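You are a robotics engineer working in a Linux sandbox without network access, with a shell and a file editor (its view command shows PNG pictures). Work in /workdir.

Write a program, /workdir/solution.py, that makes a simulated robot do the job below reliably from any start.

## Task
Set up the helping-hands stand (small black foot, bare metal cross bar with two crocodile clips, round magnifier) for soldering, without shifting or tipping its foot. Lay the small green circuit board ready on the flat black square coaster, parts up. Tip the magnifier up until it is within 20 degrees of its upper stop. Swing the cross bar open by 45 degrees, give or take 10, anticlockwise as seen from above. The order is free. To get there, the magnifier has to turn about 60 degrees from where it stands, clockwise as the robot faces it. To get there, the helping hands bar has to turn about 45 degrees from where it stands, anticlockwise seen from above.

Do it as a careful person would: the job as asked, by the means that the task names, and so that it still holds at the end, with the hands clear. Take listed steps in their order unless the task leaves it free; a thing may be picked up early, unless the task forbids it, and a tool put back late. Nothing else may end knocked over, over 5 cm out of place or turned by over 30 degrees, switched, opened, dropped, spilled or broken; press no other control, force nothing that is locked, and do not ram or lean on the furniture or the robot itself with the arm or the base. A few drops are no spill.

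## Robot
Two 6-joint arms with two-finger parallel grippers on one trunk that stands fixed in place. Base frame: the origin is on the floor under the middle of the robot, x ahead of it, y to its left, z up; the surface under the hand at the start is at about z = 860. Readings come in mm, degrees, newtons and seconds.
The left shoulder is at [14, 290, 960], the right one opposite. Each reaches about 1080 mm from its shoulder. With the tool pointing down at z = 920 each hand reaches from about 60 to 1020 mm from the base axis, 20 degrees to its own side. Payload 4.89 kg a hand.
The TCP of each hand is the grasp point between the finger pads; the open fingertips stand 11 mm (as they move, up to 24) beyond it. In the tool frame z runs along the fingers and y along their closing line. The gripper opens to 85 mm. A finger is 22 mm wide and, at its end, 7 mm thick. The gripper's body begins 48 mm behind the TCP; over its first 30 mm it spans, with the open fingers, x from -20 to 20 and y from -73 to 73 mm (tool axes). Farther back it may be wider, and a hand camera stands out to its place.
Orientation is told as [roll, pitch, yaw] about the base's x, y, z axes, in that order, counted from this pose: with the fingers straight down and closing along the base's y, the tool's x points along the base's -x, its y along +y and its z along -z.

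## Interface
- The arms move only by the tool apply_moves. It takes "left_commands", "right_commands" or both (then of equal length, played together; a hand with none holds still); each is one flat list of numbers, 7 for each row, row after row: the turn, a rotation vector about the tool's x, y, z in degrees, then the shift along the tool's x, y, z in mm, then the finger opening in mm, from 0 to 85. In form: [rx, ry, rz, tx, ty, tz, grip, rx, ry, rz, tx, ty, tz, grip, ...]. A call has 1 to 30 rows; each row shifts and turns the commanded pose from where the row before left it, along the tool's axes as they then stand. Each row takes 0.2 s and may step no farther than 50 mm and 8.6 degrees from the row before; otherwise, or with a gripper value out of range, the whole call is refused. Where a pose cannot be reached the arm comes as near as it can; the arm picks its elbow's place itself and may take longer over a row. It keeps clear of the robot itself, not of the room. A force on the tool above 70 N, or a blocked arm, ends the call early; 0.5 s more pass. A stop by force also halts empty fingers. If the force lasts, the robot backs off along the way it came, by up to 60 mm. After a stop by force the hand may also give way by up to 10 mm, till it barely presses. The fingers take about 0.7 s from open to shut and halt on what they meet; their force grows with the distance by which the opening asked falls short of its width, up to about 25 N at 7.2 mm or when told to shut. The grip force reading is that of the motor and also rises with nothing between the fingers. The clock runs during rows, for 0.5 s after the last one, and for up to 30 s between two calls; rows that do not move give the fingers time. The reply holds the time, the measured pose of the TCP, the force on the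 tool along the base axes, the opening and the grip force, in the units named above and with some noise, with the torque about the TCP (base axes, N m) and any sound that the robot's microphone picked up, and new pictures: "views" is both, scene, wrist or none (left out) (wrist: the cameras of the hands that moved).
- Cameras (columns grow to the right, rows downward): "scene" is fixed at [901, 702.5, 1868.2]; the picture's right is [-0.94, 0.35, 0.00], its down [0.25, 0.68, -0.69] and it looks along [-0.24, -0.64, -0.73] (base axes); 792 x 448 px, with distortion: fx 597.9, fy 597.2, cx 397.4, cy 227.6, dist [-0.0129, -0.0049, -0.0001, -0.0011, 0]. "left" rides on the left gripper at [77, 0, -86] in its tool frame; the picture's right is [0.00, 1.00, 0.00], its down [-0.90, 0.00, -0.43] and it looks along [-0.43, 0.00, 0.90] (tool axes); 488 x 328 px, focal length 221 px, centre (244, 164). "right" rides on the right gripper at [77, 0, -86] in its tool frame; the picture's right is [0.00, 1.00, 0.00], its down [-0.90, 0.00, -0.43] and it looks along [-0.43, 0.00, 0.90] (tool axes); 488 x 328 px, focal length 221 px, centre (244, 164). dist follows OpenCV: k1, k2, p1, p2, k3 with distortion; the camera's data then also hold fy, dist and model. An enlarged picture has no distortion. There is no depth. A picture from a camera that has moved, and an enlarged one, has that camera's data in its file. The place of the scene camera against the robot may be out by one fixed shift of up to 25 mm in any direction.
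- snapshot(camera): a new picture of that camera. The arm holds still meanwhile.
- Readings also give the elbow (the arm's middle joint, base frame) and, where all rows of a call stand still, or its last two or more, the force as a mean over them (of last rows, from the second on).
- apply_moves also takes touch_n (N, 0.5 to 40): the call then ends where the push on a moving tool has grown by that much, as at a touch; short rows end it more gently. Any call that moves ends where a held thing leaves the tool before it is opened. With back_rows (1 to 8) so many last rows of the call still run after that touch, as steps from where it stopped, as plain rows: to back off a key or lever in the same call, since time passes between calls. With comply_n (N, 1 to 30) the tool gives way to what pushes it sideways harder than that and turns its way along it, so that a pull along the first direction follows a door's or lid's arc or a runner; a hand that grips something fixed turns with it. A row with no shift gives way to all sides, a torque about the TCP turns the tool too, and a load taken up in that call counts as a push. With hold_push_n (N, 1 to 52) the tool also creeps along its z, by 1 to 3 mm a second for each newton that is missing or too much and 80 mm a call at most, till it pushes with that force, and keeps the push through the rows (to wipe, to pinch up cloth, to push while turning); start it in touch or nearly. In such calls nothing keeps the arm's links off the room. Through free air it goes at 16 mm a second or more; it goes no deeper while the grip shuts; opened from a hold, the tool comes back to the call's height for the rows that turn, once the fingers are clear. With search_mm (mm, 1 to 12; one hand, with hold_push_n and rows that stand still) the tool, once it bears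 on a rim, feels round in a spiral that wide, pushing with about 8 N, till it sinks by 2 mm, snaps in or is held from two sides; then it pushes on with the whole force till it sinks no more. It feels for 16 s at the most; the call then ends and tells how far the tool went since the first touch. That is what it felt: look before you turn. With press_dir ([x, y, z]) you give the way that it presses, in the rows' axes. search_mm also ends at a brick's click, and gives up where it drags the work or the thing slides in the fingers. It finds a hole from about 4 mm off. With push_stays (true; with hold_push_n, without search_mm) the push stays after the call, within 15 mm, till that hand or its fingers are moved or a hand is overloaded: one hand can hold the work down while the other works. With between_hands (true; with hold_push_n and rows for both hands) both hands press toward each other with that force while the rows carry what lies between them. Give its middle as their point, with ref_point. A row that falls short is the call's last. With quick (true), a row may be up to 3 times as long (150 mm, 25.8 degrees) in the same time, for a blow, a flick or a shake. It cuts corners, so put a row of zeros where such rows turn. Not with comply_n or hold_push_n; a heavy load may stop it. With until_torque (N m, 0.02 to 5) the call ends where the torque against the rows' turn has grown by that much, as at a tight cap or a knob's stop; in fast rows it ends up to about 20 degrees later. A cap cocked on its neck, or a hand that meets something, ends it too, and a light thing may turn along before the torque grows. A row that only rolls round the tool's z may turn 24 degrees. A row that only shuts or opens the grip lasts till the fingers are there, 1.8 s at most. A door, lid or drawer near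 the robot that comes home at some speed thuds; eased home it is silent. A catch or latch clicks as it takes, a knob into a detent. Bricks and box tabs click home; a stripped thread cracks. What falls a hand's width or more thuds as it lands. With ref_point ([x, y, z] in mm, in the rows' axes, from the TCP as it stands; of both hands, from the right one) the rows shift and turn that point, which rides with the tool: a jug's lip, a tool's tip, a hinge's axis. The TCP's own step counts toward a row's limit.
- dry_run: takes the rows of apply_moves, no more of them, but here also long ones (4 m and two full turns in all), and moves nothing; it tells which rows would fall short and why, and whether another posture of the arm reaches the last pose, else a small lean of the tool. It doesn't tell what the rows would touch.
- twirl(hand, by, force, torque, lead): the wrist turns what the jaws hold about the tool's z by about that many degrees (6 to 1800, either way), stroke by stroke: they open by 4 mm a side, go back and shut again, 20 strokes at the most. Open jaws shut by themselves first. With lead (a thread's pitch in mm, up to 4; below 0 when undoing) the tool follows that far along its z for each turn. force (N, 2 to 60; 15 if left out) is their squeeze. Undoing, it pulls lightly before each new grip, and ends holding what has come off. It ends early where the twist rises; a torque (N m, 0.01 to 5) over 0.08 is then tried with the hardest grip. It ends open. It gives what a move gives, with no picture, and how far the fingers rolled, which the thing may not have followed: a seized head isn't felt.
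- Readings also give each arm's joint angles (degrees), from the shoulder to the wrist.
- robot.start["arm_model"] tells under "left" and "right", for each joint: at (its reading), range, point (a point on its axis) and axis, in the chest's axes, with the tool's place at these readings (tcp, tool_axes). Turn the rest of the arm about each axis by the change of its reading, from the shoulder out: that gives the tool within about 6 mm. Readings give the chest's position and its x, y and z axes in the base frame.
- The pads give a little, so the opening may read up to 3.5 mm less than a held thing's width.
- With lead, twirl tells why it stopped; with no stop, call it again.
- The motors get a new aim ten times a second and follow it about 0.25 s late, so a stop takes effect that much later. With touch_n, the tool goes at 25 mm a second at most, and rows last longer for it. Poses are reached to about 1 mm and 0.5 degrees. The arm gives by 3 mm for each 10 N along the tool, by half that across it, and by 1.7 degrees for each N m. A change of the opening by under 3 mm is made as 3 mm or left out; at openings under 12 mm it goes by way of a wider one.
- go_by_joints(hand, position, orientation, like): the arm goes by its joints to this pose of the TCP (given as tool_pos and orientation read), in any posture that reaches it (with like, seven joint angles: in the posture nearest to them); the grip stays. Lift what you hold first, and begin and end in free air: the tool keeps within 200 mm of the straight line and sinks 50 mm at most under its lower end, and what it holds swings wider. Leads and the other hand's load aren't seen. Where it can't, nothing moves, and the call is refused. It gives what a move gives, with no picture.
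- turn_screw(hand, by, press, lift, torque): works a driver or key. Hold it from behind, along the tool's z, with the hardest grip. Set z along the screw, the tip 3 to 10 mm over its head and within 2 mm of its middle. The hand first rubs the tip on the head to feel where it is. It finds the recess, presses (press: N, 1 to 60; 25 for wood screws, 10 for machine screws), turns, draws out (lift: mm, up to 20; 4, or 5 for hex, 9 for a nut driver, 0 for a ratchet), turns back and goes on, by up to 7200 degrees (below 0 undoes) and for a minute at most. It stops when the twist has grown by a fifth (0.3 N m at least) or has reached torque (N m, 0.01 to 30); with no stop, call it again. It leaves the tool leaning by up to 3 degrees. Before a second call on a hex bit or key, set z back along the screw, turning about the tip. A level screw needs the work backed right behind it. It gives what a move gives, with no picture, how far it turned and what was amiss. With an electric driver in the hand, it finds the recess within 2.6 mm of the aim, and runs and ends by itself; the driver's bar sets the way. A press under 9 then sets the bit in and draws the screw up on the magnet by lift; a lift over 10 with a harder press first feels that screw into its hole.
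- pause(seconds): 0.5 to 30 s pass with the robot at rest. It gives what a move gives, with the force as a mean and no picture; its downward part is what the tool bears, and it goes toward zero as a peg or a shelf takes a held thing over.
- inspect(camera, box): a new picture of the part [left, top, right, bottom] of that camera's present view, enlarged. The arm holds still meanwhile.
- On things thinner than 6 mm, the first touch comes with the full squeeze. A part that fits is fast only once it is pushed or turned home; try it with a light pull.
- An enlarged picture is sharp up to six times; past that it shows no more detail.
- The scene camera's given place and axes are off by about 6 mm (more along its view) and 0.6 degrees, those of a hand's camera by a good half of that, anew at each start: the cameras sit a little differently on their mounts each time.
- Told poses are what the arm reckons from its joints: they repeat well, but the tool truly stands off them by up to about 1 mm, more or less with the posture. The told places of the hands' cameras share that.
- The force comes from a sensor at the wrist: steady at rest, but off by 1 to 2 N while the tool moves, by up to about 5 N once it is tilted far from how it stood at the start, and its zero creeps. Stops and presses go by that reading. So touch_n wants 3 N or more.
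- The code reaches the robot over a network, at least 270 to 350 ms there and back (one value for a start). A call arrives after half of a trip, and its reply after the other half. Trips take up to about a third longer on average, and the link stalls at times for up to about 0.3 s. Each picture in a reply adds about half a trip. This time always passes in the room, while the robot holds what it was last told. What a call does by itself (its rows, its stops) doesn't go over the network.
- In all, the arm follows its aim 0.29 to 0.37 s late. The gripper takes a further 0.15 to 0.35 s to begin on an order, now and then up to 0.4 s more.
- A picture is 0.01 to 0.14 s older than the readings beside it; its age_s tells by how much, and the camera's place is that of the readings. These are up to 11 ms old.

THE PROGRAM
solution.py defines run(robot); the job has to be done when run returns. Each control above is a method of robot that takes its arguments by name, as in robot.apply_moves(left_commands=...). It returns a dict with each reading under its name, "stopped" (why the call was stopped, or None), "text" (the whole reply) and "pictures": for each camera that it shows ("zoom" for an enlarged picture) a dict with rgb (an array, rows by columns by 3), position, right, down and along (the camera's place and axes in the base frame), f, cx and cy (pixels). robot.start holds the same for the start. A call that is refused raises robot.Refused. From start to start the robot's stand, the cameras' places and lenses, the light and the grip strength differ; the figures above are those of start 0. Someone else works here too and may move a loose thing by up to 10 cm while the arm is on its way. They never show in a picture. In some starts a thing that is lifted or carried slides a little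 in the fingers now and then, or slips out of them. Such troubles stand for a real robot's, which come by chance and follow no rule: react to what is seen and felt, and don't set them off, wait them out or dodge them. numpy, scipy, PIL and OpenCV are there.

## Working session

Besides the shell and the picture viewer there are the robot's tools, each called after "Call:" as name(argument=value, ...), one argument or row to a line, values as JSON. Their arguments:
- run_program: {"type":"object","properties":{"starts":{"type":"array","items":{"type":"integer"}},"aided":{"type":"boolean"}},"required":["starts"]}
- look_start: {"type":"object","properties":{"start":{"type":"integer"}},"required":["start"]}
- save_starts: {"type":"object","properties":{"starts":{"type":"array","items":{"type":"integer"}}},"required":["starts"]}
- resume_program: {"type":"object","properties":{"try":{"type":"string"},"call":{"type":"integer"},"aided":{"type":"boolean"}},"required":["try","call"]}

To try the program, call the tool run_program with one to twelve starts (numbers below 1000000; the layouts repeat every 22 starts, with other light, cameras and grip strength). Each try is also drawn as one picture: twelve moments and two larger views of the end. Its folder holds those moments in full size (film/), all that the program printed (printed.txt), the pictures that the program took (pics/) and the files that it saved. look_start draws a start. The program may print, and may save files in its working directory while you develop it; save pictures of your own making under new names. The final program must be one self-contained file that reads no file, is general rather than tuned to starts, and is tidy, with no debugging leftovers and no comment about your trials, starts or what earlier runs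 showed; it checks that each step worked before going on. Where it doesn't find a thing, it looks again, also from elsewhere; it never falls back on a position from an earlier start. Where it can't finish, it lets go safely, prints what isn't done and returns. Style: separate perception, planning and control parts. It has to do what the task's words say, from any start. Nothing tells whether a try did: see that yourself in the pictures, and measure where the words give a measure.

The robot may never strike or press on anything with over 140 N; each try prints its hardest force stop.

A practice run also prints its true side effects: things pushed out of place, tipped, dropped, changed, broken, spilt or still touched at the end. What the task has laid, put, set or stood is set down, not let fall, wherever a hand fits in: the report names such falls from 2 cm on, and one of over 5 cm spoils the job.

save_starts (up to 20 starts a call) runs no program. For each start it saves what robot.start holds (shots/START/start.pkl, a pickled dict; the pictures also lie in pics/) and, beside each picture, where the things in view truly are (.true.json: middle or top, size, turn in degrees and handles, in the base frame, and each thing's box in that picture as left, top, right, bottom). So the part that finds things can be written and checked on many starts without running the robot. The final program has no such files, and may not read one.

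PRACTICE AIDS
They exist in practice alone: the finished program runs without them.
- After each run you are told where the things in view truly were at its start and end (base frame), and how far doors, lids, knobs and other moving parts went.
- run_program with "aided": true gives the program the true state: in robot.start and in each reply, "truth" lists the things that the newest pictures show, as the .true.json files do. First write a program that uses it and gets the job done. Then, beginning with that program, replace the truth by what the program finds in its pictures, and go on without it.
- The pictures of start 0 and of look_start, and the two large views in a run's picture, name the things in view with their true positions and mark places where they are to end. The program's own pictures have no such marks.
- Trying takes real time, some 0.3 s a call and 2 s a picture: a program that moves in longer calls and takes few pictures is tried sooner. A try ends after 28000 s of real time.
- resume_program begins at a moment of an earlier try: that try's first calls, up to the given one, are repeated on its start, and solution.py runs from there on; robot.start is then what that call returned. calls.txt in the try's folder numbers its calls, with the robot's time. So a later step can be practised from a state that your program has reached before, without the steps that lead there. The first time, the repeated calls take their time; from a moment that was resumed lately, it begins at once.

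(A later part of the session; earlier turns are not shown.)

Call:
run_program(
  starts=[4],
  aided=true,
)

```text
start 4: the program ran to its end; ended at 224 s after 159 calls; force stops 0; side effects: none; picture: runs/015_start4/film.png
truly, at the start (base frame, mm): green circuit board middle [725.0, -130.0, 867.0], turned -90.0 degrees; circuit board coaster middle [871.0, 53.0, 861.0], turned -57.0 degrees; magnifier middle [850.0, -32.0, 992.0], turned to -0.0 degrees (shut -40.0, open 70.0); helping hands bar middle [842.0, -81.0, 942.0], turned to 0.0 degrees (shut -90.0, open 90.0); emergency stop button middle [656.0, 173.0, 925.0], slid to 0.0 (shut 0.0, open 5.0); laptop lid middle [678.0, -373.0, 985.0], turned to 101.8 degrees (shut 0.0, open 135.0); gear motor middle [519.0, 166.0, 872.0], turned 97.0 degrees; fuse holder middle [580.0, 218.0, 876.0], turned -20.0 degrees; motor shaft middle [483.0, 175.0, 872.0], turned to 0.0 degrees (shut 0.0, open 360.0); connector lever middle [540.0, 219.0, 869.0], turned to -0.0 degrees (shut 0.0, open 85.0); connector lever middle [541.0, 224.0, 869.0], turned to -0.0 degrees (shut 0.0, open 85.0); menu key middle [524.0, -285.0, 871.0], slid to -0.0 (shut 0.0, open 1.0); connector lever middle [556.0, 139.0, 869.0], turned to -0.0 degrees (shut 0.0, open 85.0); alt key middle [524.0, -304.0, 871.0], slid to -0.0 (shut 0.0, open 1.0); rig wire middle [563.0, 98.0, 879.0]; connector lever middle [556.0, 133.0, 869.0], turned to -0.0 degrees (shut 0.0, open 85.0)
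truly, at the end (base frame, mm): green circuit board middle [877.0, 49.0, 870.0], turned -58.0 degrees; circuit board coaster middle [871.0, 53.0, 861.0], turned -57.0 degrees; magnifier middle [832.0, -77.0, 1004.0], turned to 62.4 degrees (shut -40.0, open 70.0); helping hands bar middle [836.0, -84.0, 942.0], turned to 44.9 degrees (shut -90.0, open 90.0); emergency stop button middle [656.0, 173.0, 925.0], slid to 0.0 (shut 0.0, open 5.0); fume extractor switch middle [795.0, 199.0, 949.0], turned to -12.0 degrees (shut -12.0, open 12.0); fume extractor middle [748.0, 244.0, 930.0], turned -51.0 degrees; emergency stop switch middle [656.0, 173.0, 887.0], turned -96.0 degrees; fuse holder middle [580.0, 218.0, 876.0], turned -20.0 degrees; motor rig switch middle [633.0, 125.0, 873.0], turned to -12.0 degrees (shut -12.0, open 12.0); connector lever middle [629.0, 171.0, 869.0], turned to -0.0 degrees (shut 0.0, open 85.0); connector lever middle [624.0, 172.0, 869.0], turned to -0.0 degrees (shut 0.0, open 85.0); connector lever middle [618.0, 174.0, 869.0], turned to -0.0 degrees (shut 0.0, open 85.0); rig wire middle [645.0, 100.0, 879.0]; connector lever middle [636.0, 200.0, 869.0], turned to -0.0 degrees (shut 0.0, open 85.0); connector lever middle [617.0, 208.0, 869.0], turned to -0.0 degrees (shut 0.0, open 85.0)
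truly, parts that move: magnifier turns from -40 (shut) to 70 (open) degrees: -0 at the start, -0.7 to 62.7 on the way, 62.4 at the end; helping hands bar turns from -90 (shut) to 90 (open) degrees: 0 at the start, 0 to 44.9 on the way, 44.9 at the end; emergency stop button slides from 0 (shut) to 5 (open) mm: 0 at the start, 0 to 0 on the way, 0 at the end; laptop lid turns from 0 (shut) to 135 (open) degrees: 101.8 at the start, 101.8 to 101.8 on the way, 101.8 at the end; motor shaft turns from 0 (shut) to 360 (open) degrees: 0 at the start, 0 to 0 on the way, -0 at the end; connector lever turns from 0 (shut) to 85 (open) degrees: -0 at the start, -0 to -0 on the way, -0 at the end; connector lever turns from 0 (shut) to 85 (open) degrees: -0 at the start, -0 to -0 on the way, -0 at the end; menu key slides from 0 (shut) to 1 (open) mm: -0 at the start, -0 to -0 on the way, -0 at the end
```

```bash
cd /workdir && cat sol.py
```

```text
"""Set up a helping-hands stand for soldering.

The left hand does all the work and looks through its own camera. It tips the
magnifier up, lays the circuit board on the coaster and swings the cross bar,
and it measures the result of each step before it goes on.

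Lengths are in mm and angles in degrees, in the base frame unless noted.
"""

import itertools
from typing import NamedTuple

import cv2
import numpy as np
from scipy.optimize import least_squares
from scipy.spatial.transform import Rotation


class Unfinished(Exception):
    """A step cannot be carried on."""


# ---------------------------------------------------------------------------
# Geometry
# ---------------------------------------------------------------------------

X, Y, Z = np.eye(3)
FINGERS_DOWN = np.diag([-1.0, 1.0, -1.0])


def unit(vectors):
    return vectors / np.maximum(np.linalg.norm(vectors, axis=-1, keepdims=True), 1e-9)


def rotation(vector):
    return Rotation.from_rotvec(vector, degrees=True).as_matrix()


def rotation_vector(matrix):
    return Rotation.from_matrix(matrix).as_rotvec(degrees=True)


def azimuth(vector):
    return np.degrees(np.arctan2(vector[1], vector[0]))


def wrapped(angle, period=360.0):
    return (angle + period / 2) % period - period / 2


def ramp(values, low, high):
    return np.clip((values - low) / (high - low), 0.0, 1.0)


class Pose:
    """A place and three axes (the columns of a rotation matrix)."""

    def __init__(self, at=(0.0, 0.0, 0.0), axes=np.eye(3)):
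        self.at, self.axes = np.array(at, float), axes

    def __matmul__(self, other):
        return Pose(self.place(other.at), self.axes @ other.axes)

    def inverse(self):
        return Pose(-self.at @ self.axes, self.axes.T)

    def place(self, points):
        return points @ self.axes.T + self.at

    def shifted(self, vector):
        return Pose(self.at + vector, self.axes)

    def backed(self, distance):
        return self.shifted(-distance * self.axes[:, 2])

    def toward(self, other, share):
        turn = rotation(share * rotation_vector(self.axes.T @ other.axes))
        return Pose(self.at + share * (other.at - self.at), self.axes @ turn)

    def gap(self, other):
        """Distance and angle to another pose."""
        return (np.linalg.norm(other.at - self.at),
                np.linalg.norm(rotation_vector(self.axes.T @ other.axes)))


def subdivided(path, step, turn):
    """The poses after the first along a path, at most a step and a turn apart."""
    poses = []
    for start, end in zip(path, path[1:]):
        distance, angle = start.gap(end)
        count = max(1, int(np.ceil(max(distance / step, angle / turn))))
        poses += [start.toward(end, (k + 1) / count) for k in range(count)]
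    return poses


# ---------------------------------------------------------------------------
# Perception: pictures
# ---------------------------------------------------------------------------

MAT_COLOUR = np.array([53.0, 110.0, 158.0])


def white_balance(rgb):
    """Gains that give the blue bench mat its usual colour."""
    pixels = rgb.reshape(-1, 3)[::5].astype(float)
    red, green, blue = pixels.T
    mat = (blue > 1.6 * red + 10) & (blue > 70) & (green > 0.5 * blue) & (green < blue)
    return MAT_COLOUR / np.median(pixels[mat], axis=0) if mat.mean() > 0.02 else np.ones(3)


def off_blue(rgb):
    return (rgb[..., 0] - rgb[..., 2]) / 105.0


def greenness(rgb):
    return (rgb[..., 1] - np.maximum(rgb[..., 0], rgb[..., 2])) / 45.0


def is_mat(rgb):
    return ramp((rgb[..., 2] - rgb[..., 0]) / (rgb[..., 2] + rgb[..., 0] + 20), 0.17, 0.3)


def is_green(rgb):
    return ramp(greenness(rgb), 0.1, 0.4)


def is_black(rgb):
    return (1 - is_mat(rgb)) * ramp(rgb.max(axis=-1), 90.0, 60.0)


def is_dull(rgb):
    return (1 - is_mat(rgb)) * ramp(rgb.max(axis=-1), 170.0, 120.0)


class View:
    """A picture with its camera. The mount (shift and turn) corrects the told camera."""

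    def __init__(self, picture, mount, parent=None):
        self.raw = np.ascontiguousarray(picture["rgb"], np.uint8)
        self.enlarged = parent is not None
        self.gains = parent.gains if self.enlarged else white_balance(self.raw)
        self.rgb = cv2.GaussianBlur((self.raw * self.gains).astype(np.float32), (0, 0), 0.7)
        self.size = np.array(self.raw.shape[1::-1])
        self.f = float(picture["f"])
        self.centre = np.array([picture["cx"], picture["cy"]], float) - 0.5
        axes = np.array([picture[key] for key in ("right", "down", "along")], float).T
        self.told = Pose(picture["position"], Rotation.from_matrix(axes).as_matrix())
        self.remount(mount)

    def remount(self, mount):
        camera = self.told @ Pose(mount[:3], rotation(mount[3:]))
        self.eye, self.axes = camera.at, camera.axes

    def project(self, points):
        """The pixels of points, and the pixels per mm there."""
        local = (points - self.eye) @ self.axes
        scale = self.f / np.maximum(local[..., 2], 1.0)
        return self.centre + local[..., :2] * scale[..., None], scale

    def rays(self, pixels):
        return unit(np.c_[(pixels - self.centre) / self.f, np.ones(len(pixels))] @ self.axes.T)

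    def contains(self, pixels):
        return ((pixels >= 2) & (pixels <= self.size - 3)).all(axis=-1)

    def colours(self, pixels):
        return cv2.remap(self.rgb, pixels.astype(np.float32), None, cv2.INTER_LINEAR,
                         borderMode=cv2.BORDER_REPLICATE)

    def read(self, image, pixels):
        """Values of an image of this view's size, and zero outside it."""
        spots = np.clip(np.rint(pixels), 0, self.size - 1).astype(int)
        return image[spots[..., 1], spots[..., 0]] * self.contains(pixels)

    def box(self, point, radius):
        """The part of the picture round a point, or None if that is out of view."""
        pixel, scale = self.project(point)
        if not self.contains(pixel):
            return None
        half = np.minimum(radius * scale * self.size / self.size[1], self.size / 2)
        pixel = np.clip(pixel, half, self.size - half)
        return [int(v) for v in np.r_[pixel - half, pixel + half]]


# ---------------------------------------------------------------------------
# Perception: what the things look like
# ---------------------------------------------------------------------------

class Slab:
    """A flat block, told from its ground by a colour test and an edge channel."""

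    def __init__(self, size, corner, channel, figure, ground):
        self.half = np.array(size) / 2
        self.corner, self.channel, self.figure, self.ground = corner, channel, figure, ground

    def corners(self):
        return np.array(list(itertools.product((-1, 1), repeat=3))) * self.half

    def outline(self, eye):
        """Points of the silhouette with their tangents and outward directions."""
        spacing = np.linspace(-1, 1, 16)[:, None]
        points, outward = [], []
        for i, sign in itertools.product((0, 1), (1, -1)):
            out, along = sign * np.eye(3)[i], np.eye(3)[1 - i]
            height = -self.half[2] if eye @ out > self.half[i] else self.half[2]
            points.append(out * self.half[i] + Z * height
                          + spacing * along * (self.half[1 - i] - self.corner))
            outward.append(np.tile(out, (len(spacing), 1)))
        return np.vstack(points), np.cross(Z, np.vstack(outward)), np.vstack(outward)

    def response(self, strip, offsets, blur):
        return self.channel(strip(offsets - blur)) - self.channel(strip(offsets + blur))


class Ring:
    """A thin round rim in its xy plane, with the stem toward -x."""

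    def __init__(self, radius, tube):
        angles = np.radians(np.arange(-160, 161, 5))[:, None]
        self.outward = np.cos(angles) * X + np.sin(angles) * Y
        self.points, self.tube = radius * self.outward, tube

    def outline(self, eye):
        """Seen edge on, the rim's two halves run together and give no points."""
        shown = np.full(len(self.points), abs(unit(eye)[2]) > 0.2)
        return self.points[shown], np.cross(Z, self.outward)[shown], self.outward[shown]

    def response(self, strip, offsets, blur):
        inner, outer = (np.linalg.norm(strip(offsets + side - blur) - strip(offsets + side + blur),
                                       axis=-1) for side in (-self.tube, self.tube))
        return np.sqrt(inner * outer) / 150.0


BOARD = Slab((79.5, 54.5, 1.6), 4.0, greenness, is_green, lambda rgb: 1 - is_green(rgb))
COASTER = Slab((91.4, 91.4, 2.8), 9.0, off_blue, is_dull, is_mat)
FOOT = Slab((46.4, 49.5, 7.0), 4.0, off_blue, is_black, is_mat)
RIM = Ring(26.4, 1.6)
BOARD_RISE = 3.8            # the board's middle over what its small feet stand on
BOARD_PARTS = 11.0          # the tallest part over the board's middle

# The stand, from the point on the bench under the bar's axis; y runs along the bar.
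FOOT_MIDDLE = np.array([0.3, 1.4, 3.5])
LENS_HINGE = np.array([0.0, 26.9, 102.8])
LENS_ARM = np.array([0.0, 32.1, 29.6])
LENS_NORMAL = unit(np.array([0.817, 0.457, -0.352]))
LENS_OUTWARD = unit(LENS_ARM - LENS_NORMAL * (LENS_ARM @ LENS_NORMAL))
LENS_ON_HINGE = Pose(LENS_ARM, np.c_[LENS_OUTWARD, np.cross(LENS_NORMAL, LENS_OUTWARD), LENS_NORMAL])
LENS_STOPS = (-40.0, 70.0)
STAND_RODS = np.array([     # from, to and radius of the post, the bar and the two clips
    [0, 2, 0, 0, 2, 80, 14], [-4, 38, 73, 6, -37, 92, 12],
    [-8, 40, 69, -37, 64, 47, 6], [12, -30, 88, 13, 15, 89, 6]], float)


class Stand(NamedTuple):
    x: float
    y: float
    z: float
    yaw: float
    bar: float
    lens: float

    def base(self):
        return Pose(self[:3], rotation(self.yaw * Z))

    def top(self):
        return Pose(self[:3], rotation((self.yaw + self.bar) * Z))

    def rim(self):
        return self.top() @ Pose(LENS_HINGE, rotation(self.lens * X)) @ LENS_ON_HINGE

    def parts(self):
        return [(FOOT, self.base() @ Pose(FOOT_MIDDLE)), (RIM, self.rim())]


# ---------------------------------------------------------------------------
# Perception: fitting outlines to edges, and calibrating the camera's mount
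# ---------------------------------------------------------------------------

MOUNT_SPREAD = np.array([4.0, 4.0, 4.0, 0.3, 0.3, 0.3])


class Edges:
    """The edges that a view shows within reach of one part's outline."""

    STEPS = 41

    def __init__(self, view, part, shape, pose, reach):
        local, tangents, outward = shape.outline(pose.inverse().place(view.eye))
        pixels, scale = view.project(pose.place(local))
        along, away = (unit(view.project(pose.place(local + 0.1 * step))[0] - pixels)
                       for step in (tangents, outward))
        normals = along[:, ::-1] * [1, -1]
        normals *= np.where((normals * away).sum(axis=1) < 0, -1, 1)[:, None]
        shown = view.contains(pixels)
        shift, found = np.zeros(len(local)), shown

        def strip(offsets):
            spots = pixels[:, None] + normals[:, None] * (offsets * scale[:, None])[..., None]
            return np.mean([view.colours(spots + (side * along * scale[:, None])[:, None])
                            for side in (-0.6, 0.0, 0.6)], axis=0)

        if shown.any():
            offsets, spacing = np.linspace(-reach, reach, self.STEPS, retstep=True)
            response = shape.response(strip, offsets, np.maximum(1.0 / scale, 0.3)[:, None])
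            peak = np.clip(response.argmax(axis=1), 1, self.STEPS - 2)
            before, top, after = (response[np.arange(len(peak)), peak + k] for k in (-1, 0, 1))
            bend = np.minimum(before - 2 * top + after, -1e-6)
            shift = offsets[peak] + spacing * (before - after) / (2 * bend)
            found = shown & (top > 0.12) & (top >= before) & (top >= after)
        self.view, self.part, self.shown = view, part, int(shown.sum())
        self.local, self.normals = local[found], normals[found]
        self.pixels = (pixels + normals * (shift * scale)[:, None])[found]
        self.noise = np.hypot(0.2 * scale, 0.3)[found]

    def errors(self, parts):
        pixels, _ = self.view.project(parts[self.part][1].place(self.local))
        return ((pixels - self.pixels) * self.normals).sum(axis=1) / self.noise


def match_edges(views, parts, reach):
    return [Edges(view, k, shape, pose, reach)
            for view in views for k, (shape, pose) in enumerate(parts)]


def softened(errors, tolerance):
    """Residuals whose squares sum to a Cauchy loss, so that outliers count little."""
    return tolerance * np.sign(errors) * np.sqrt(np.log1p((errors / tolerance) ** 2))


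def fit(views, parts_at, spread, reaches):
    """The change that lays the parts on their edges, and each part's share of edges met."""
    change = np.zeros(len(spread))
    for reach in reaches:
        matches = match_edges(views, parts_at(change), reach)

        def errors(trial):
            parts = parts_at(trial)
            return np.concatenate([softened(edges.errors(parts), reach) for edges in matches]
                                  + [trial / spread])

        change = least_squares(errors, change, method="lm", x_scale=1.0, ftol=1e-4).x
    parts = parts_at(change)
    met, shown = np.zeros(len(parts)), np.zeros(len(parts))
    for edges in matches:
        met[edges.part] += (np.abs(edges.errors(parts)) < 2).sum()
        shown[edges.part] += edges.shown
    return change, met / np.maximum(shown, 48)


def fit_stand(views, guess, spread=(5, 5, 2, 8, 8, 8), reaches=(4.0, 2.0, 1.2)):
    change, support = fit(views, lambda c: Stand(*(guess + c)).parts(), np.array(spread), reaches)
    return Stand(*(guess + change)), support


def fit_slab(views, slab, guess, spread, reaches=(6.0, 3.0, 1.5)):
    """The spread is that of a shift along, and a turn about, the slab's own axes."""
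    def moved(change):
        return guess @ Pose(change[:3], rotation(change[3:]))

    change, support = fit(views, lambda c: [(slab, moved(c))], np.array(spread), reaches)
    return moved(change), support[0]


def ray_gaps(first, second, first_pixels, second_pixels):
    """By how many pixels matched rays of two views miss each other."""
    base = unit(second.eye - first.eye)
    rays = first.rays(first_pixels), second.rays(second_pixels)
    normals = np.cross(base, rays[0]), np.cross(base, rays[1])
    length = np.sqrt((normals[0] ** 2 + normals[1] ** 2).sum(axis=1) + 1e-6)
    return first.f * (normals[0] * rays[1]).sum(axis=1) / length


def match_features(views):
    sift = cv2.SIFT_create(contrastThreshold=0.02, enable_precise_upscale=True)
    features = []
    for view in views:
        keys, codes = sift.detectAndCompute(cv2.cvtColor(view.raw, cv2.COLOR_RGB2GRAY), None)
        if len(keys) > 10:
            features.append((view, np.array([key.pt for key in keys]), codes))
    pairs = []
    for (a, a_pixels, a_codes), (b, b_pixels, b_codes) in itertools.combinations(features, 2):
        good = [best for best, rival in cv2.BFMatcher().knnMatch(a_codes, b_codes, k=2)
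< truncated lines 384-671 >
...oss(Z, unit(goal.at - board.at))
    ranked = []
    for height, share, twist, aside in itertools.product(
            CARRY_HEIGHTS, (0.35, 0.5, 0.65), (0.0, 0.5, 1.0), range(-120, 121, 15)):
        via = Pose(board.toward(goal, share).at + aside * across, board.toward(goal, twist).axes)
        path = [pose.shifted(height * Z) for pose in (board, via, goal)]
        swept = [a.toward(b, k / 6) for a, b in zip(path, path[1:]) for k in range(6)]
        under = np.vstack([pose.place(edge) for pose in swept]) - height * Z
        cost = (room.crowding(np.vstack([pose.place(load) for pose in swept]))
                + 0.2 * room.crowding(under) + abs(aside) / 10 + height / 4)
        ranked.append((cost, [pose @ grip for pose in path]))
    return min(ranked, key=lambda entry: entry[0])[1]


def lies_on(board, coaster):
    """Whether the board lies flat, well on the middle of the coaster."""
    offset = coaster.inverse().place(board.at) - (COASTER.half[2] + BOARD_RISE) * Z
    return np.hypot(*offset[:2]) < 7 and abs(offset[2]) < 3.5 and board.axes[2, 2] > np.cos(np.radians(5))


# ---------------------------------------------------------------------------
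# Control: the arm and its camera
# ---------------------------------------------------------------------------

class Arm:
    """One arm. Its aim is the pose last commanded, which a load bends the tool away from."""

    def __init__(self, robot, hand):
        self.robot, self.hand, self.reply = robot, hand, robot.start
        self.aim = self.pose()
        self.opening = float(np.clip(self.width(), 0.0, OPEN))

    def pose(self):
        turn = Rotation.from_euler("xyz", self.reply[self.hand + "_orientation"], degrees=True)
        return Pose(self.reply[self.hand + "_tool_pos"], turn.as_matrix() @ FINGERS_DOWN)

    def width(self):
        return self.reply[self.hand + "_gripper_width"]

    def commands(self, poses):
        steps = [start.inverse() @ end for start, end in zip(poses, poses[1:])]
        rows = [[*rotation_vector(step.axes), *step.at, self.opening] for step in steps]
        return {self.hand + "_commands": [float(value) for row in rows for value in row]}

    def reaches(self, path):
        poses = subdivided([self.aim] + path[:-1][::1 + len(path) // 8] + path[-1:], 150.0, 30.0)
        try:
            reply = self.robot.dry_run(**self.commands([self.aim] + poses))
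        except self.robot.Refused:
            return False
        return "fall short" not in reply["text"]

    def drive(self, path, step=35.0, turn=7.5, **options):
        """Go on from the aim through a path; False if the call was cut short."""
        poses = [self.aim] + subdivided([self.aim] + path, step, turn)
        for first in range(0, len(poses) - 1, 30):
            part = poses[first:first + 31]
            self.reply = self.robot.apply_moves(**self.commands(part), **options)
            self.aim = part[-1]
            if self.reply["stopped"] or "out of reach" in self.reply["text"]:
                self.aim = self.pose()
                return False
        return True

    def move(self, path, step=35.0, **options):
        """Go through free air, counted from where the tool really is; True on arrival."""
        self.aim = self.pose()
        return self.drive(path + path[-1:], step, **options) and self.pose().gap(path[-1])[0] < 5

    def trim(self, pose):
        """Take out what a move has left between the tool and a pose."""
        for _ in range(2):
            distance, angle = self.pose().gap(pose)
            if distance > 0.35 or angle > 0.2:
                self.move([pose])
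        self.aim = pose

    def fingers(self, *openings):
        for self.opening in openings:
            self.drive([self.aim])
        return self.width()


class Camera:
    """The left hand's camera, with what is known of how it sits on its mount."""

    def __init__(self, robot):
        self.robot, self.mount = robot, np.zeros(6)
        self.album = [View(robot.start["pictures"]["left"], self.mount)]

    def look(self, details=()):
        """A picture, followed by enlargements round the given (point, radius) pairs."""
        whole = View(self.robot.snapshot(camera="left")["pictures"]["left"], self.mount)
        self.album.append(whole)
        boxes = [whole.box(point, radius) for point, radius in details]
        return [whole] + [View(self.robot.inspect(camera="left", box=box)["pictures"]["zoom"], self.mount, whole)
                          for box in boxes if box]

    def calibrate(self, enlarged=(), stand=None):
        self.mount = calibrate(self.album[-12:] + list(enlarged), self.mount, stand)
        for view in self.album:
            view.remount(self.mount)


# ---------------------------------------------------------------------------
# Control: the job
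# ---------------------------------------------------------------------------

class Job:
    TRIES = 4
    STAND_SIGHTS = ((-60, 30), (-24, 14), (15, 22), (15, 42))
    FLAT_SIGHTS = ((0, 12), (-40, 8), (25, 22), (-20, 30))

    def __init__(self, robot):
        self.robot, self.arm, self.camera = robot, Arm(robot, "left"), Camera(robot)
        self.bench = BENCH[2]
        self.stand = self.first_stand = self.board = self.coaster = None
        self.holds_board = False

    # Getting about and looking.

    def park_other_hand(self):
        other = Arm(self.robot, "right")
        rest = np.array([380.0, -380.0, max(other.aim.at[2], self.bench + 400)])
        other.move([Pose(rest, other.aim.axes)])

    def travel(self, goals, then=()):
        """Go to the first goal in reach, from which the poses that follow are in reach too."""
        for goal in goals:
            for route in routes(self.arm.pose(), goal, self.bench):
                if self.arm.reaches(route + list(then)):
                    if not self.arm.move(route):
                        raise Unfinished("the arm was stopped on its way")
                    return True
        return False

    def survey(self, wide=False):
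        self.arm.opening = OPEN
        return [self.camera.look()[0] for pose in survey_poses(wide) if self.travel([pose])]

    def find_anywhere(self, name, find, views=()):
        """Look for a thing in the given views, then in new ones of the whole bench."""
        middle = np.r_[BENCH[:2], self.bench]
        found = find(views, middle, 480.0) if views else None
        for wide in (False, True):
            if found is None:
                views = self.survey(wide)
                found = find(views, middle, 480.0) if views else None
        if found is None:
            raise Unfinished("the %s is nowhere to be seen" % name)
        return found

    def prepare(self):
        self.park_other_hand()
        views = self.survey()
        self.camera.calibrate()
        self.stand = self.find_anywhere("stand", find_stand, views)
        self.measure_stand(calibrating=True)
        self.first_stand, self.bench = self.stand, self.stand.z

    def measure_stand(self, calibrating=False):
        for _ in range(self.TRIES):
            guess, views = self.stand, []
            self.arm.opening = OPEN
            for swing, lean in self.STAND_SIGHTS:
                if self.travel(view_poses(guess.base().place(np.array([0, 15, 85.0])), 240.0, swing, lean)):
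                    views += self.camera.look([(guess.base().at, 45.0), (guess.rim().at, 42.0)])
            whole, close = ([view for view in views if view.enlarged == kind] for kind in (False, True))
            if calibrating:
                self.camera.calibrate(close)
            stand, support = fit_stand(close, fit_stand(whole, guess, reaches=(6.0, 3.0))[0])
            if is_stand(support):
                if calibrating:
                    self.camera.calibrate(close, stand)
                self.stand = fit_stand(close, stand, reaches=(1.5, 1.2))[0]
                return
            self.stand = self.find_anywhere(
                "stand", lambda *where: find_stand(*where, yaw=guess.yaw), whole)
        raise Unfinished("the stand cannot be measured")

    def measure_flat(self, name, slab, last, rise, spread):
        """The pose of the board or the coaster, from two new views of where it was last."""
        def find(views, middle, extent):
            return find_slab(views, slab, middle + rise * Z, extent, spread)

        pose = last or self.find_anywhere(name, find, self.camera.album[1:])
        self.arm.opening = OPEN
        for attempt in range(self.TRIES):
            sights = self.FLAT_SIGHTS[2 * (attempt % 2):][:2]
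            views = [self.camera.look()[0] for swing, lean in sights
                     if self.travel(view_poses(pose.at, 330.0, swing, lean))]
            found = find(views, np.r_[pose.at[:2], self.bench], 160.0) if views else None
            if found:
                return found
            if attempt % 2:
                pose = self.find_anywhere(name, find)
        raise Unfinished("the %s cannot be measured" % name)

    # The magnifier and the bar.

    def stand_unmoved(self):
        stand, support = fit_stand(self.camera.look(), self.stand, (2, 2, 0.3, 2, 2, 2), (4.0, 2.0))
        return support[0] > 0.25 and stand.base().gap(self.stand.base())[0] < 3

    def work_on_rim(self, grips, path_for, opening, squeeze, widths):
        """Grip the magnifier's rim, take it along a path and let go; False if it was not held."""
        arm = self.arm
        arm.opening = opening
        for grip in grips:
            pose, path = self.stand.rim() @ grip, path_for(grip)
            if self.travel([pose.backed(80)], [pose] + path + [path[-1].backed(80)]):
                break
        else:
            raise Unfinished("the magnifier is out of reach")
        if not self.stand_unmoved():
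            return False
        held = False
        if arm.move([pose], step=10.0, touch_n=6):
            arm.trim(pose)
            held = widths[0] < arm.fingers(*squeeze) < widths[1]
            if held:
                arm.drive(path, turn=8.5)
            arm.fingers(opening)
        arm.move([arm.pose().backed(80)], step=15.0)
        return held

    def lens_done(self):
        return self.stand.lens >= LENS_LEAST

    def tip_lens(self):
        if self.work_on_rim(edge_grips(), lambda grip: tipping_path(self.stand, grip),
                            RIM_OPENING, (58.0, 44.0), (46.5, 57.0)):
            self.stand = self.stand._replace(lens=LENS_AIM)
        self.measure_stand()

    def bar_done(self):
        return abs(self.stand.bar - self.first_stand.bar - BAR_SWING) <= BAR_SLACK

    def swing_bar(self):
        bar = self.first_stand.bar + BAR_SWING
        if self.work_on_rim(face_grips(), lambda grip: swinging_path(self.stand, grip, bar),
                            FACE_OPENING, (12.0, 0.0), (1.0, 9.0)):
            self.stand = self.stand._replace(bar=bar)
        self.measure_stand()

    # The board.

    def measure_board_and_coaster(self):
        self.coaster = self.measure_flat("coaster", COASTER, self.coaster, COASTER.half[2], FLAT)
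        self.board = self.measure_flat("board", BOARD, self.board, BOARD_RISE, LOOSE)

    def board_done(self):
        self.measure_board_and_coaster()
        return lies_on(self.board, self.coaster)

    def room(self):
        board = self.board.place(BOARD.corners() * [1.08, 1.1, 1])
        coaster = self.coaster.place(COASTER.corners() * 1.05)
        return Room(self.camera.album, self.stand, [np.vstack([board, board + BOARD_PARTS * Z]), coaster])

    def pick_board(self, room):
        """Take hold of the board; the path to the coaster, or None if it was not caught."""
        arm = self.arm
        arm.opening = BOARD_OPENING
        for grip, goal in itertools.product(board_grips(self.board, room)[:8], board_goals(self.board, self.coaster)[:2]):
            pose, end = self.board @ grip, goal @ grip
            if self.travel([pose.shifted(HOVER * Z)], [pose, end.shifted(HOVER * Z), end]):
                break
        else:
            raise Unfinished("the board is out of reach")
        path = carry_path(self.board, goal, grip, room)
        board, support = fit_slab(self.camera.look(), BOARD, self.board, FLAT)
        if support < 0.5 or board.gap(self.board)[0] > 3 or not arm.move([(board @ grip).shifted(3 * Z)], step=8.0, touch_n=5):
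            return None
        arm.move([board @ grip], step=2.0)
        self.holds_board = abs(arm.fingers(58.0, 40.0) - 2 * BOARD.half[1]) < 5
        if not self.holds_board:
            arm.fingers(BOARD_OPENING)
        return (grip, goal, path) if self.holds_board else None

    def still_holds_board(self):
        return self.arm.width() > 2 * BOARD.half[1] - 6

    def lay_board(self):
        arm = self.arm
        plan = self.pick_board(self.room())
        if plan:
            grip, goal, path = plan
            if arm.move(path, step=12.0) and self.still_holds_board():
                self.place_board(grip, goal)
            self.board = arm.pose() @ grip.inverse()
            self.set_board_down()
        arm.move([arm.pose().shifted(HOVER * Z)], step=15.0)

    def place_board(self, grip, goal):
        """Over the coaster: see how the board sits in the fingers, and bring it down square."""
        arm, views = self.arm, self.camera.look()
        held, support = fit_slab(views, BOARD, arm.pose() @ grip.inverse(), (8, 1, 4, 1, 6, 1), (12.0, 5.0, 2.0, 1.5))
        if support > 0.4:
            grip = held.inverse() @ arm.pose()
        arm.move([(goal @ grip).shifted(8 * Z)], step=8.0, touch_n=5)

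    def set_board_down(self):
        """Lower a held board until it bears on what is under it, and open the fingers."""
        arm = self.arm
        if self.holds_board and self.still_holds_board():
            drop = arm.pose().at[2] - self.bench - fingertip(arm.width()) + 6
            arm.move([arm.pose().shifted(-drop * Z)], step=2.0, touch_n=4)
        arm.fingers(BOARD_OPENING)
        self.holds_board = False

    # The whole.

    def steps(self):
        return [("the magnifier is not tipped up", self.lens_done, self.tip_lens),
                ("the board is not on the coaster", self.board_done, self.lay_board),
                ("the cross bar is not swung open", self.bar_done, self.swing_bar)]

    def carry_out(self, done, act):
        for _ in range(self.TRIES):
            if done():
                return True
            act()
        return done()

    def let_go(self):
        """Leave whatever is held safely, and lift the hand clear."""
        if self.holds_board:
            self.set_board_down()
        elif self.arm.opening < FACE_OPENING:
            self.arm.fingers(FACE_OPENING)
        self.travel(survey_poses(False))


def run(robot):
    job = Job(robot)
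    job.prepare()
    for complaint, done, act in job.steps():
        if not job.carry_out(done, act):
            print("Not done:", complaint)
    job.let_go()
```

```bash
cd /workdir && cat dbg.py && cat runs/015_start4/log.txt && ls runs/015_start4
```

```text
import sys,time,pickle; sys.path.insert(0,'/workdir')
import numpy as np, sol
np.set_printoptions(precision=1,suppress=True,linewidth=200)
LOG=[];T={};PICS=[]
def log(*a): LOG.append(' '.join(str(x) for x in a))
class Spy:
    def __init__(s,r): s.r=r;s.start=r.start;s.Refused=r.Refused;s.clock=0
    def __getattr__(s,n):
        f=getattr(s.r,n)
        def g(**k):
            r=f(**k);s.clock=r.get('clock',s.clock)
            for t in r.get('truth',[]): T[t['name']]=t
            if n=='apply_moves' and (r['stopped'] or 'out of reach' in r['text']): log(s.clock,'STOP',str(r['stopped'])[:110],r['left_tool_pos'],r['left_ft_force'])
            if n=='dry_run' and 'short' in r['text']: log(s.clock,'dry',r['text'][:110])
            return r
        return g
def fmt(x):
    if isinstance(x,sol.Stand): return str(np.array(x).round(1))
    if isinstance(x,sol.Pose): return '%s yaw %.1f tilt %.1f'%(x.at,sol.azimuth(x.axes[:,0]),np.degrees(np.arccos(min(1,abs(x.axes[2,2])))))
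    if isinstance(x,(tuple,list)): return '('+', '.join(fmt(y) for y in x)+')'
    if isinstance(x,np.ndarray): return str([round(float(v),2) for v in x.ravel()])
    if isinstance(x,float): return '%.2f'%x
    return str(x)
def wrap(o,n,extra=None):
    f=getattr(o,n)
    def g(*a,**k):
        t=time.process_time();r=f(*a,**k);log(SPY.clock,n,fmt(r),extra(*a) if extra else '','cpu %.1f'%(time.process_time()-t));return r
    setattr(o,n,g)
def tr(j):
    b,m,s=(T.get(k) for k in('helping hands bar','magnifier','helping hands stand'))
    return fmt(j.stand)+(' TRUE %s yaw %s bar %s mag %s'%(b['pivot'],s and s['yaw'],b['now'],m['now']) if b else '')
def run(robot):
    global SPY;SPY=Spy(robot)
    for n in('calibrate','find_stand','find_slab','carry_path'): wrap(sol,n)
    wrap(sol.Job,'measure_stand',tr);wrap(sol.Arm,'fingers');wrap(sol.Job,'stand_unmoved');wrap(sol.Job,'pick_board');wrap(sol.Job,'board_done')
    fs,fb=sol.fit_stand,sol.fit_slab
    def fit_stand(*a,**k):
        r=fs(*a,**k)
        if sys._getframe(1).f_code.co_name!='find_stand': log('   fit',len(a[0]),fmt(r))
        return r
    def fit_slab(*a,**k):
        r=fb(*a,**k)
        if r[1]>.42 or not sys._getframe(1).f_code.co_name.startswith(('<','find')): log('   slab',len(a[0]),fmt(r))
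        return r
    sol.fit_stand,sol.fit_slab=fit_stand,fit_slab
    try: sol.run(SPY)
    finally: open('log.txt','w').write('\n'.join(LOG)+'\n')
14.6 calibrate [-3.3, 2.61, 1.22, 0.18, 0.35, 0.07]  cpu 0.5
14.6 find_stand [841.1 -90.6 859.5  -8.5   0.9   0.7]  cpu 1.4
34.6 calibrate [-2.06, 2.47, 2.92, 0.26, 0.13, -0.03]  cpu 1.0
   fit 4 ([840.1 -91.1 859.   -7.9  -0.1  -0.2], [0.64, 0.9])
   fit 8 ([840.5 -91.  858.   -8.   -0.2  -0.3], [0.68, 0.81])
34.6 calibrate [-1.76, 3.13, 2.28, 0.25, 0.11, -0.01]  cpu 1.1
   fit 8 ([840.6 -90.8 859.   -8.   -0.2  -0.3], [0.75, 0.76])
34.6 measure_stand None [840.6 -90.8 859.   -8.   -0.2  -0.3] TRUE [842.0, -89.0, 938.0] yaw -98.0 bar 0.0 mag -0.0 cpu 2.2
   fit 1 ([840.9 -90.8 859.2  -7.7  -0.4   0.3], [0.7, 0.62])
41.2 stand_unmoved True  cpu 0.0
52.0 fingers 50.80  cpu 0.0
59.1 fingers 72.40  cpu 0.0
   fit 4 ([840.  -91.2 859.9  -8.8   1.   61.1], [0.69, 0.63])
   fit 8 ([840.7 -91.3 859.   -8.7   0.9  61. ], [0.74, 0.91])
   fit 8 ([840.7 -91.3 859.   -8.7   0.9  61. ], [0.73, 0.91])
79.1 measure_stand None [840.7 -91.3 859.   -8.7   0.9  61. ] TRUE [842.0, -89.0, 938.0] yaw -99.0 bar 0.6 mag 61.1 cpu 0.2
   slab 13 ([870.2  51.7 860. ] yaw 33.0 tilt 0.5, 0.97)
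79.1 find_slab [870.2  51.7 860. ] yaw 33.0 tilt 0.5  cpu 2.8
   slab 2 ([870.5  51.4 859.6] yaw 32.9 tilt 0.2, 0.99)
90.1 find_slab [870.5  51.4 859.6] yaw 32.9 tilt 0.2  cpu 0.1
   slab 15 ([ 723.9 -131.7  863.1] yaw 90.0 tilt 0.6, 0.92)
90.1 find_slab [ 723.9 -131.7  863.1] yaw 90.0 tilt 0.6  cpu 5.4
   slab 2 ([ 723.7 -131.7  863.2] yaw 90.3 tilt 0.8, 0.95)
103.1 find_slab [ 723.7 -131.7  863.2] yaw 90.3 tilt 0.8  cpu 0.2
103.1 board_done False  cpu 8.5
106.7 carry_path ([ 723.7 -109.1  909.6] yaw 90.3 tilt 7.2, [765.9  46.5 910.5] yaw 106.6 tilt 7.5, [858.2  70.5 910.9] yaw 122.9 tilt 7.8)  cpu 1.4
   slab 1 ([ 723.7 -131.3  863.7] yaw 90.0 tilt 0.8, 0.98)
116.2 fingers 55.30  cpu 0.0
116.2 pick_board ([22.8 -0.  18.1] yaw -0.0 tilt 8.0, [870.5  51.4 864.8] yaw 122.9 tilt 0.2, ([ 723.7 -109.1  909.6] yaw 90.3 tilt 7.2, [765.9  46.5 910.5] yaw 106.6 tilt 7.5, [858.2  70.5 910.9] yaw 122.9 tilt 7.8))  cpu 1.5
   slab 1 ([868.7  50.9 890.1] yaw 123.0 tilt 4.6, 0.83)
127.2 STOP stopped in row 6 (left hand): the force on the tool changed by as much as was asked; the commanded pose now li [859.0, 72.1, 885.6] [0.5, 0.0, 1.2]
128.8 fingers 68.00  cpu 0.0
   slab 2 ([870.5  51.1 859.6] yaw 33.1 tilt 0.2, 0.98)
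137.8 find_slab [870.5  51.1 859.6] yaw 33.1 tilt 0.2  cpu 0.1
   slab 2 ([869.9  52.1 868.4] yaw 123.7 tilt 1.4, 0.84)
   slab 2 ([870.2  72.7 859.9] yaw 29.6 tilt 12.0, 0.59)
144.5 find_slab [869.9  52.1 868.4] yaw 123.7 tilt 1.4  cpu 0.2
144.5 board_done False  cpu 0.4
148.1 carry_path ([868.   54.2 914.5] yaw 123.5 tilt 8.1, [868.2  53.8 913.2] yaw 123.5 tilt 8.1, [869.1  53.4 910.9] yaw 123.1 tilt 7.8)  cpu 1.6
   slab 1 ([870.7  51.8 867.8] yaw 123.0 tilt 1.3, 0.80)
157.8 fingers 54.70  cpu 0.0
157.8 pick_board ([ 2.8 -0.  18.1] yaw -0.0 tilt 8.0, [870.6  51.1 864.8] yaw 123.1 tilt 0.2, ([868.   54.2 914.5] yaw 123.5 tilt 8.1, [868.2  53.8 913.2] yaw 123.5 tilt 8.1, [869.1  53.4 910.9] yaw 123.1 tilt 7.8))  cpu 1.7
   slab 1 ([865.5  52.4 897.4] yaw 125.0 tilt 5.1, 0.70)
162.6 STOP stopped in row 5 (left hand): the force on the tool changed by as much as was asked; the commanded pose now li [873.3, 52.2, 888.6] [-0.7, 0.2, 0.6]
164.2 STOP stopped in row 4 (left hand): the force on the tool changed by as much as was asked; the commanded pose now li [873.1, 52.1, 887.9] [-0.4, 0.6, 0.6]
166.0 fingers 68.80  cpu 0.0
   slab 2 ([870.6  51.1 859.8] yaw 32.8 tilt 0.1, 0.81)
175.0 find_slab [870.6  51.1 859.8] yaw 32.8 tilt 0.1  cpu 0.1
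   slab 2 ([875.2  47.3 867.5] yaw 122.8 tilt 1.3, 0.88)
181.7 find_slab [875.2  47.3 867.5] yaw 122.8 tilt 1.3  cpu 0.2
181.7 board_done True  cpu 0.4
   fit 1 ([840.7 -91.8 858.5  -8.7   0.9  61. ], [0.61, 0.0])
184.8 stand_unmoved True  cpu 0.0
195.6 fingers 4.00  cpu 0.0
200.5 fingers 30.10  cpu 0.0
   fit 4 ([839.5 -91.3 860.3  -8.5  44.8  61.9], [0.58, 0.7])
   fit 8 ([840.  -91.2 859.5  -8.5  44.7  62.2], [0.7, 0.92])
   fit 8 ([840.  -91.2 859.5  -8.5  44.7  62.2], [0.7, 0.92])
219.1 measure_stand None [840.  -91.2 859.5  -8.5  44.7  62.2] TRUE [842.0, -89.0, 938.0] yaw -99.0 bar 44.9 mag 62.4 cpu 0.2
calls.txt
film
film.png
log.txt
pics
printed.txt
solution.py
```

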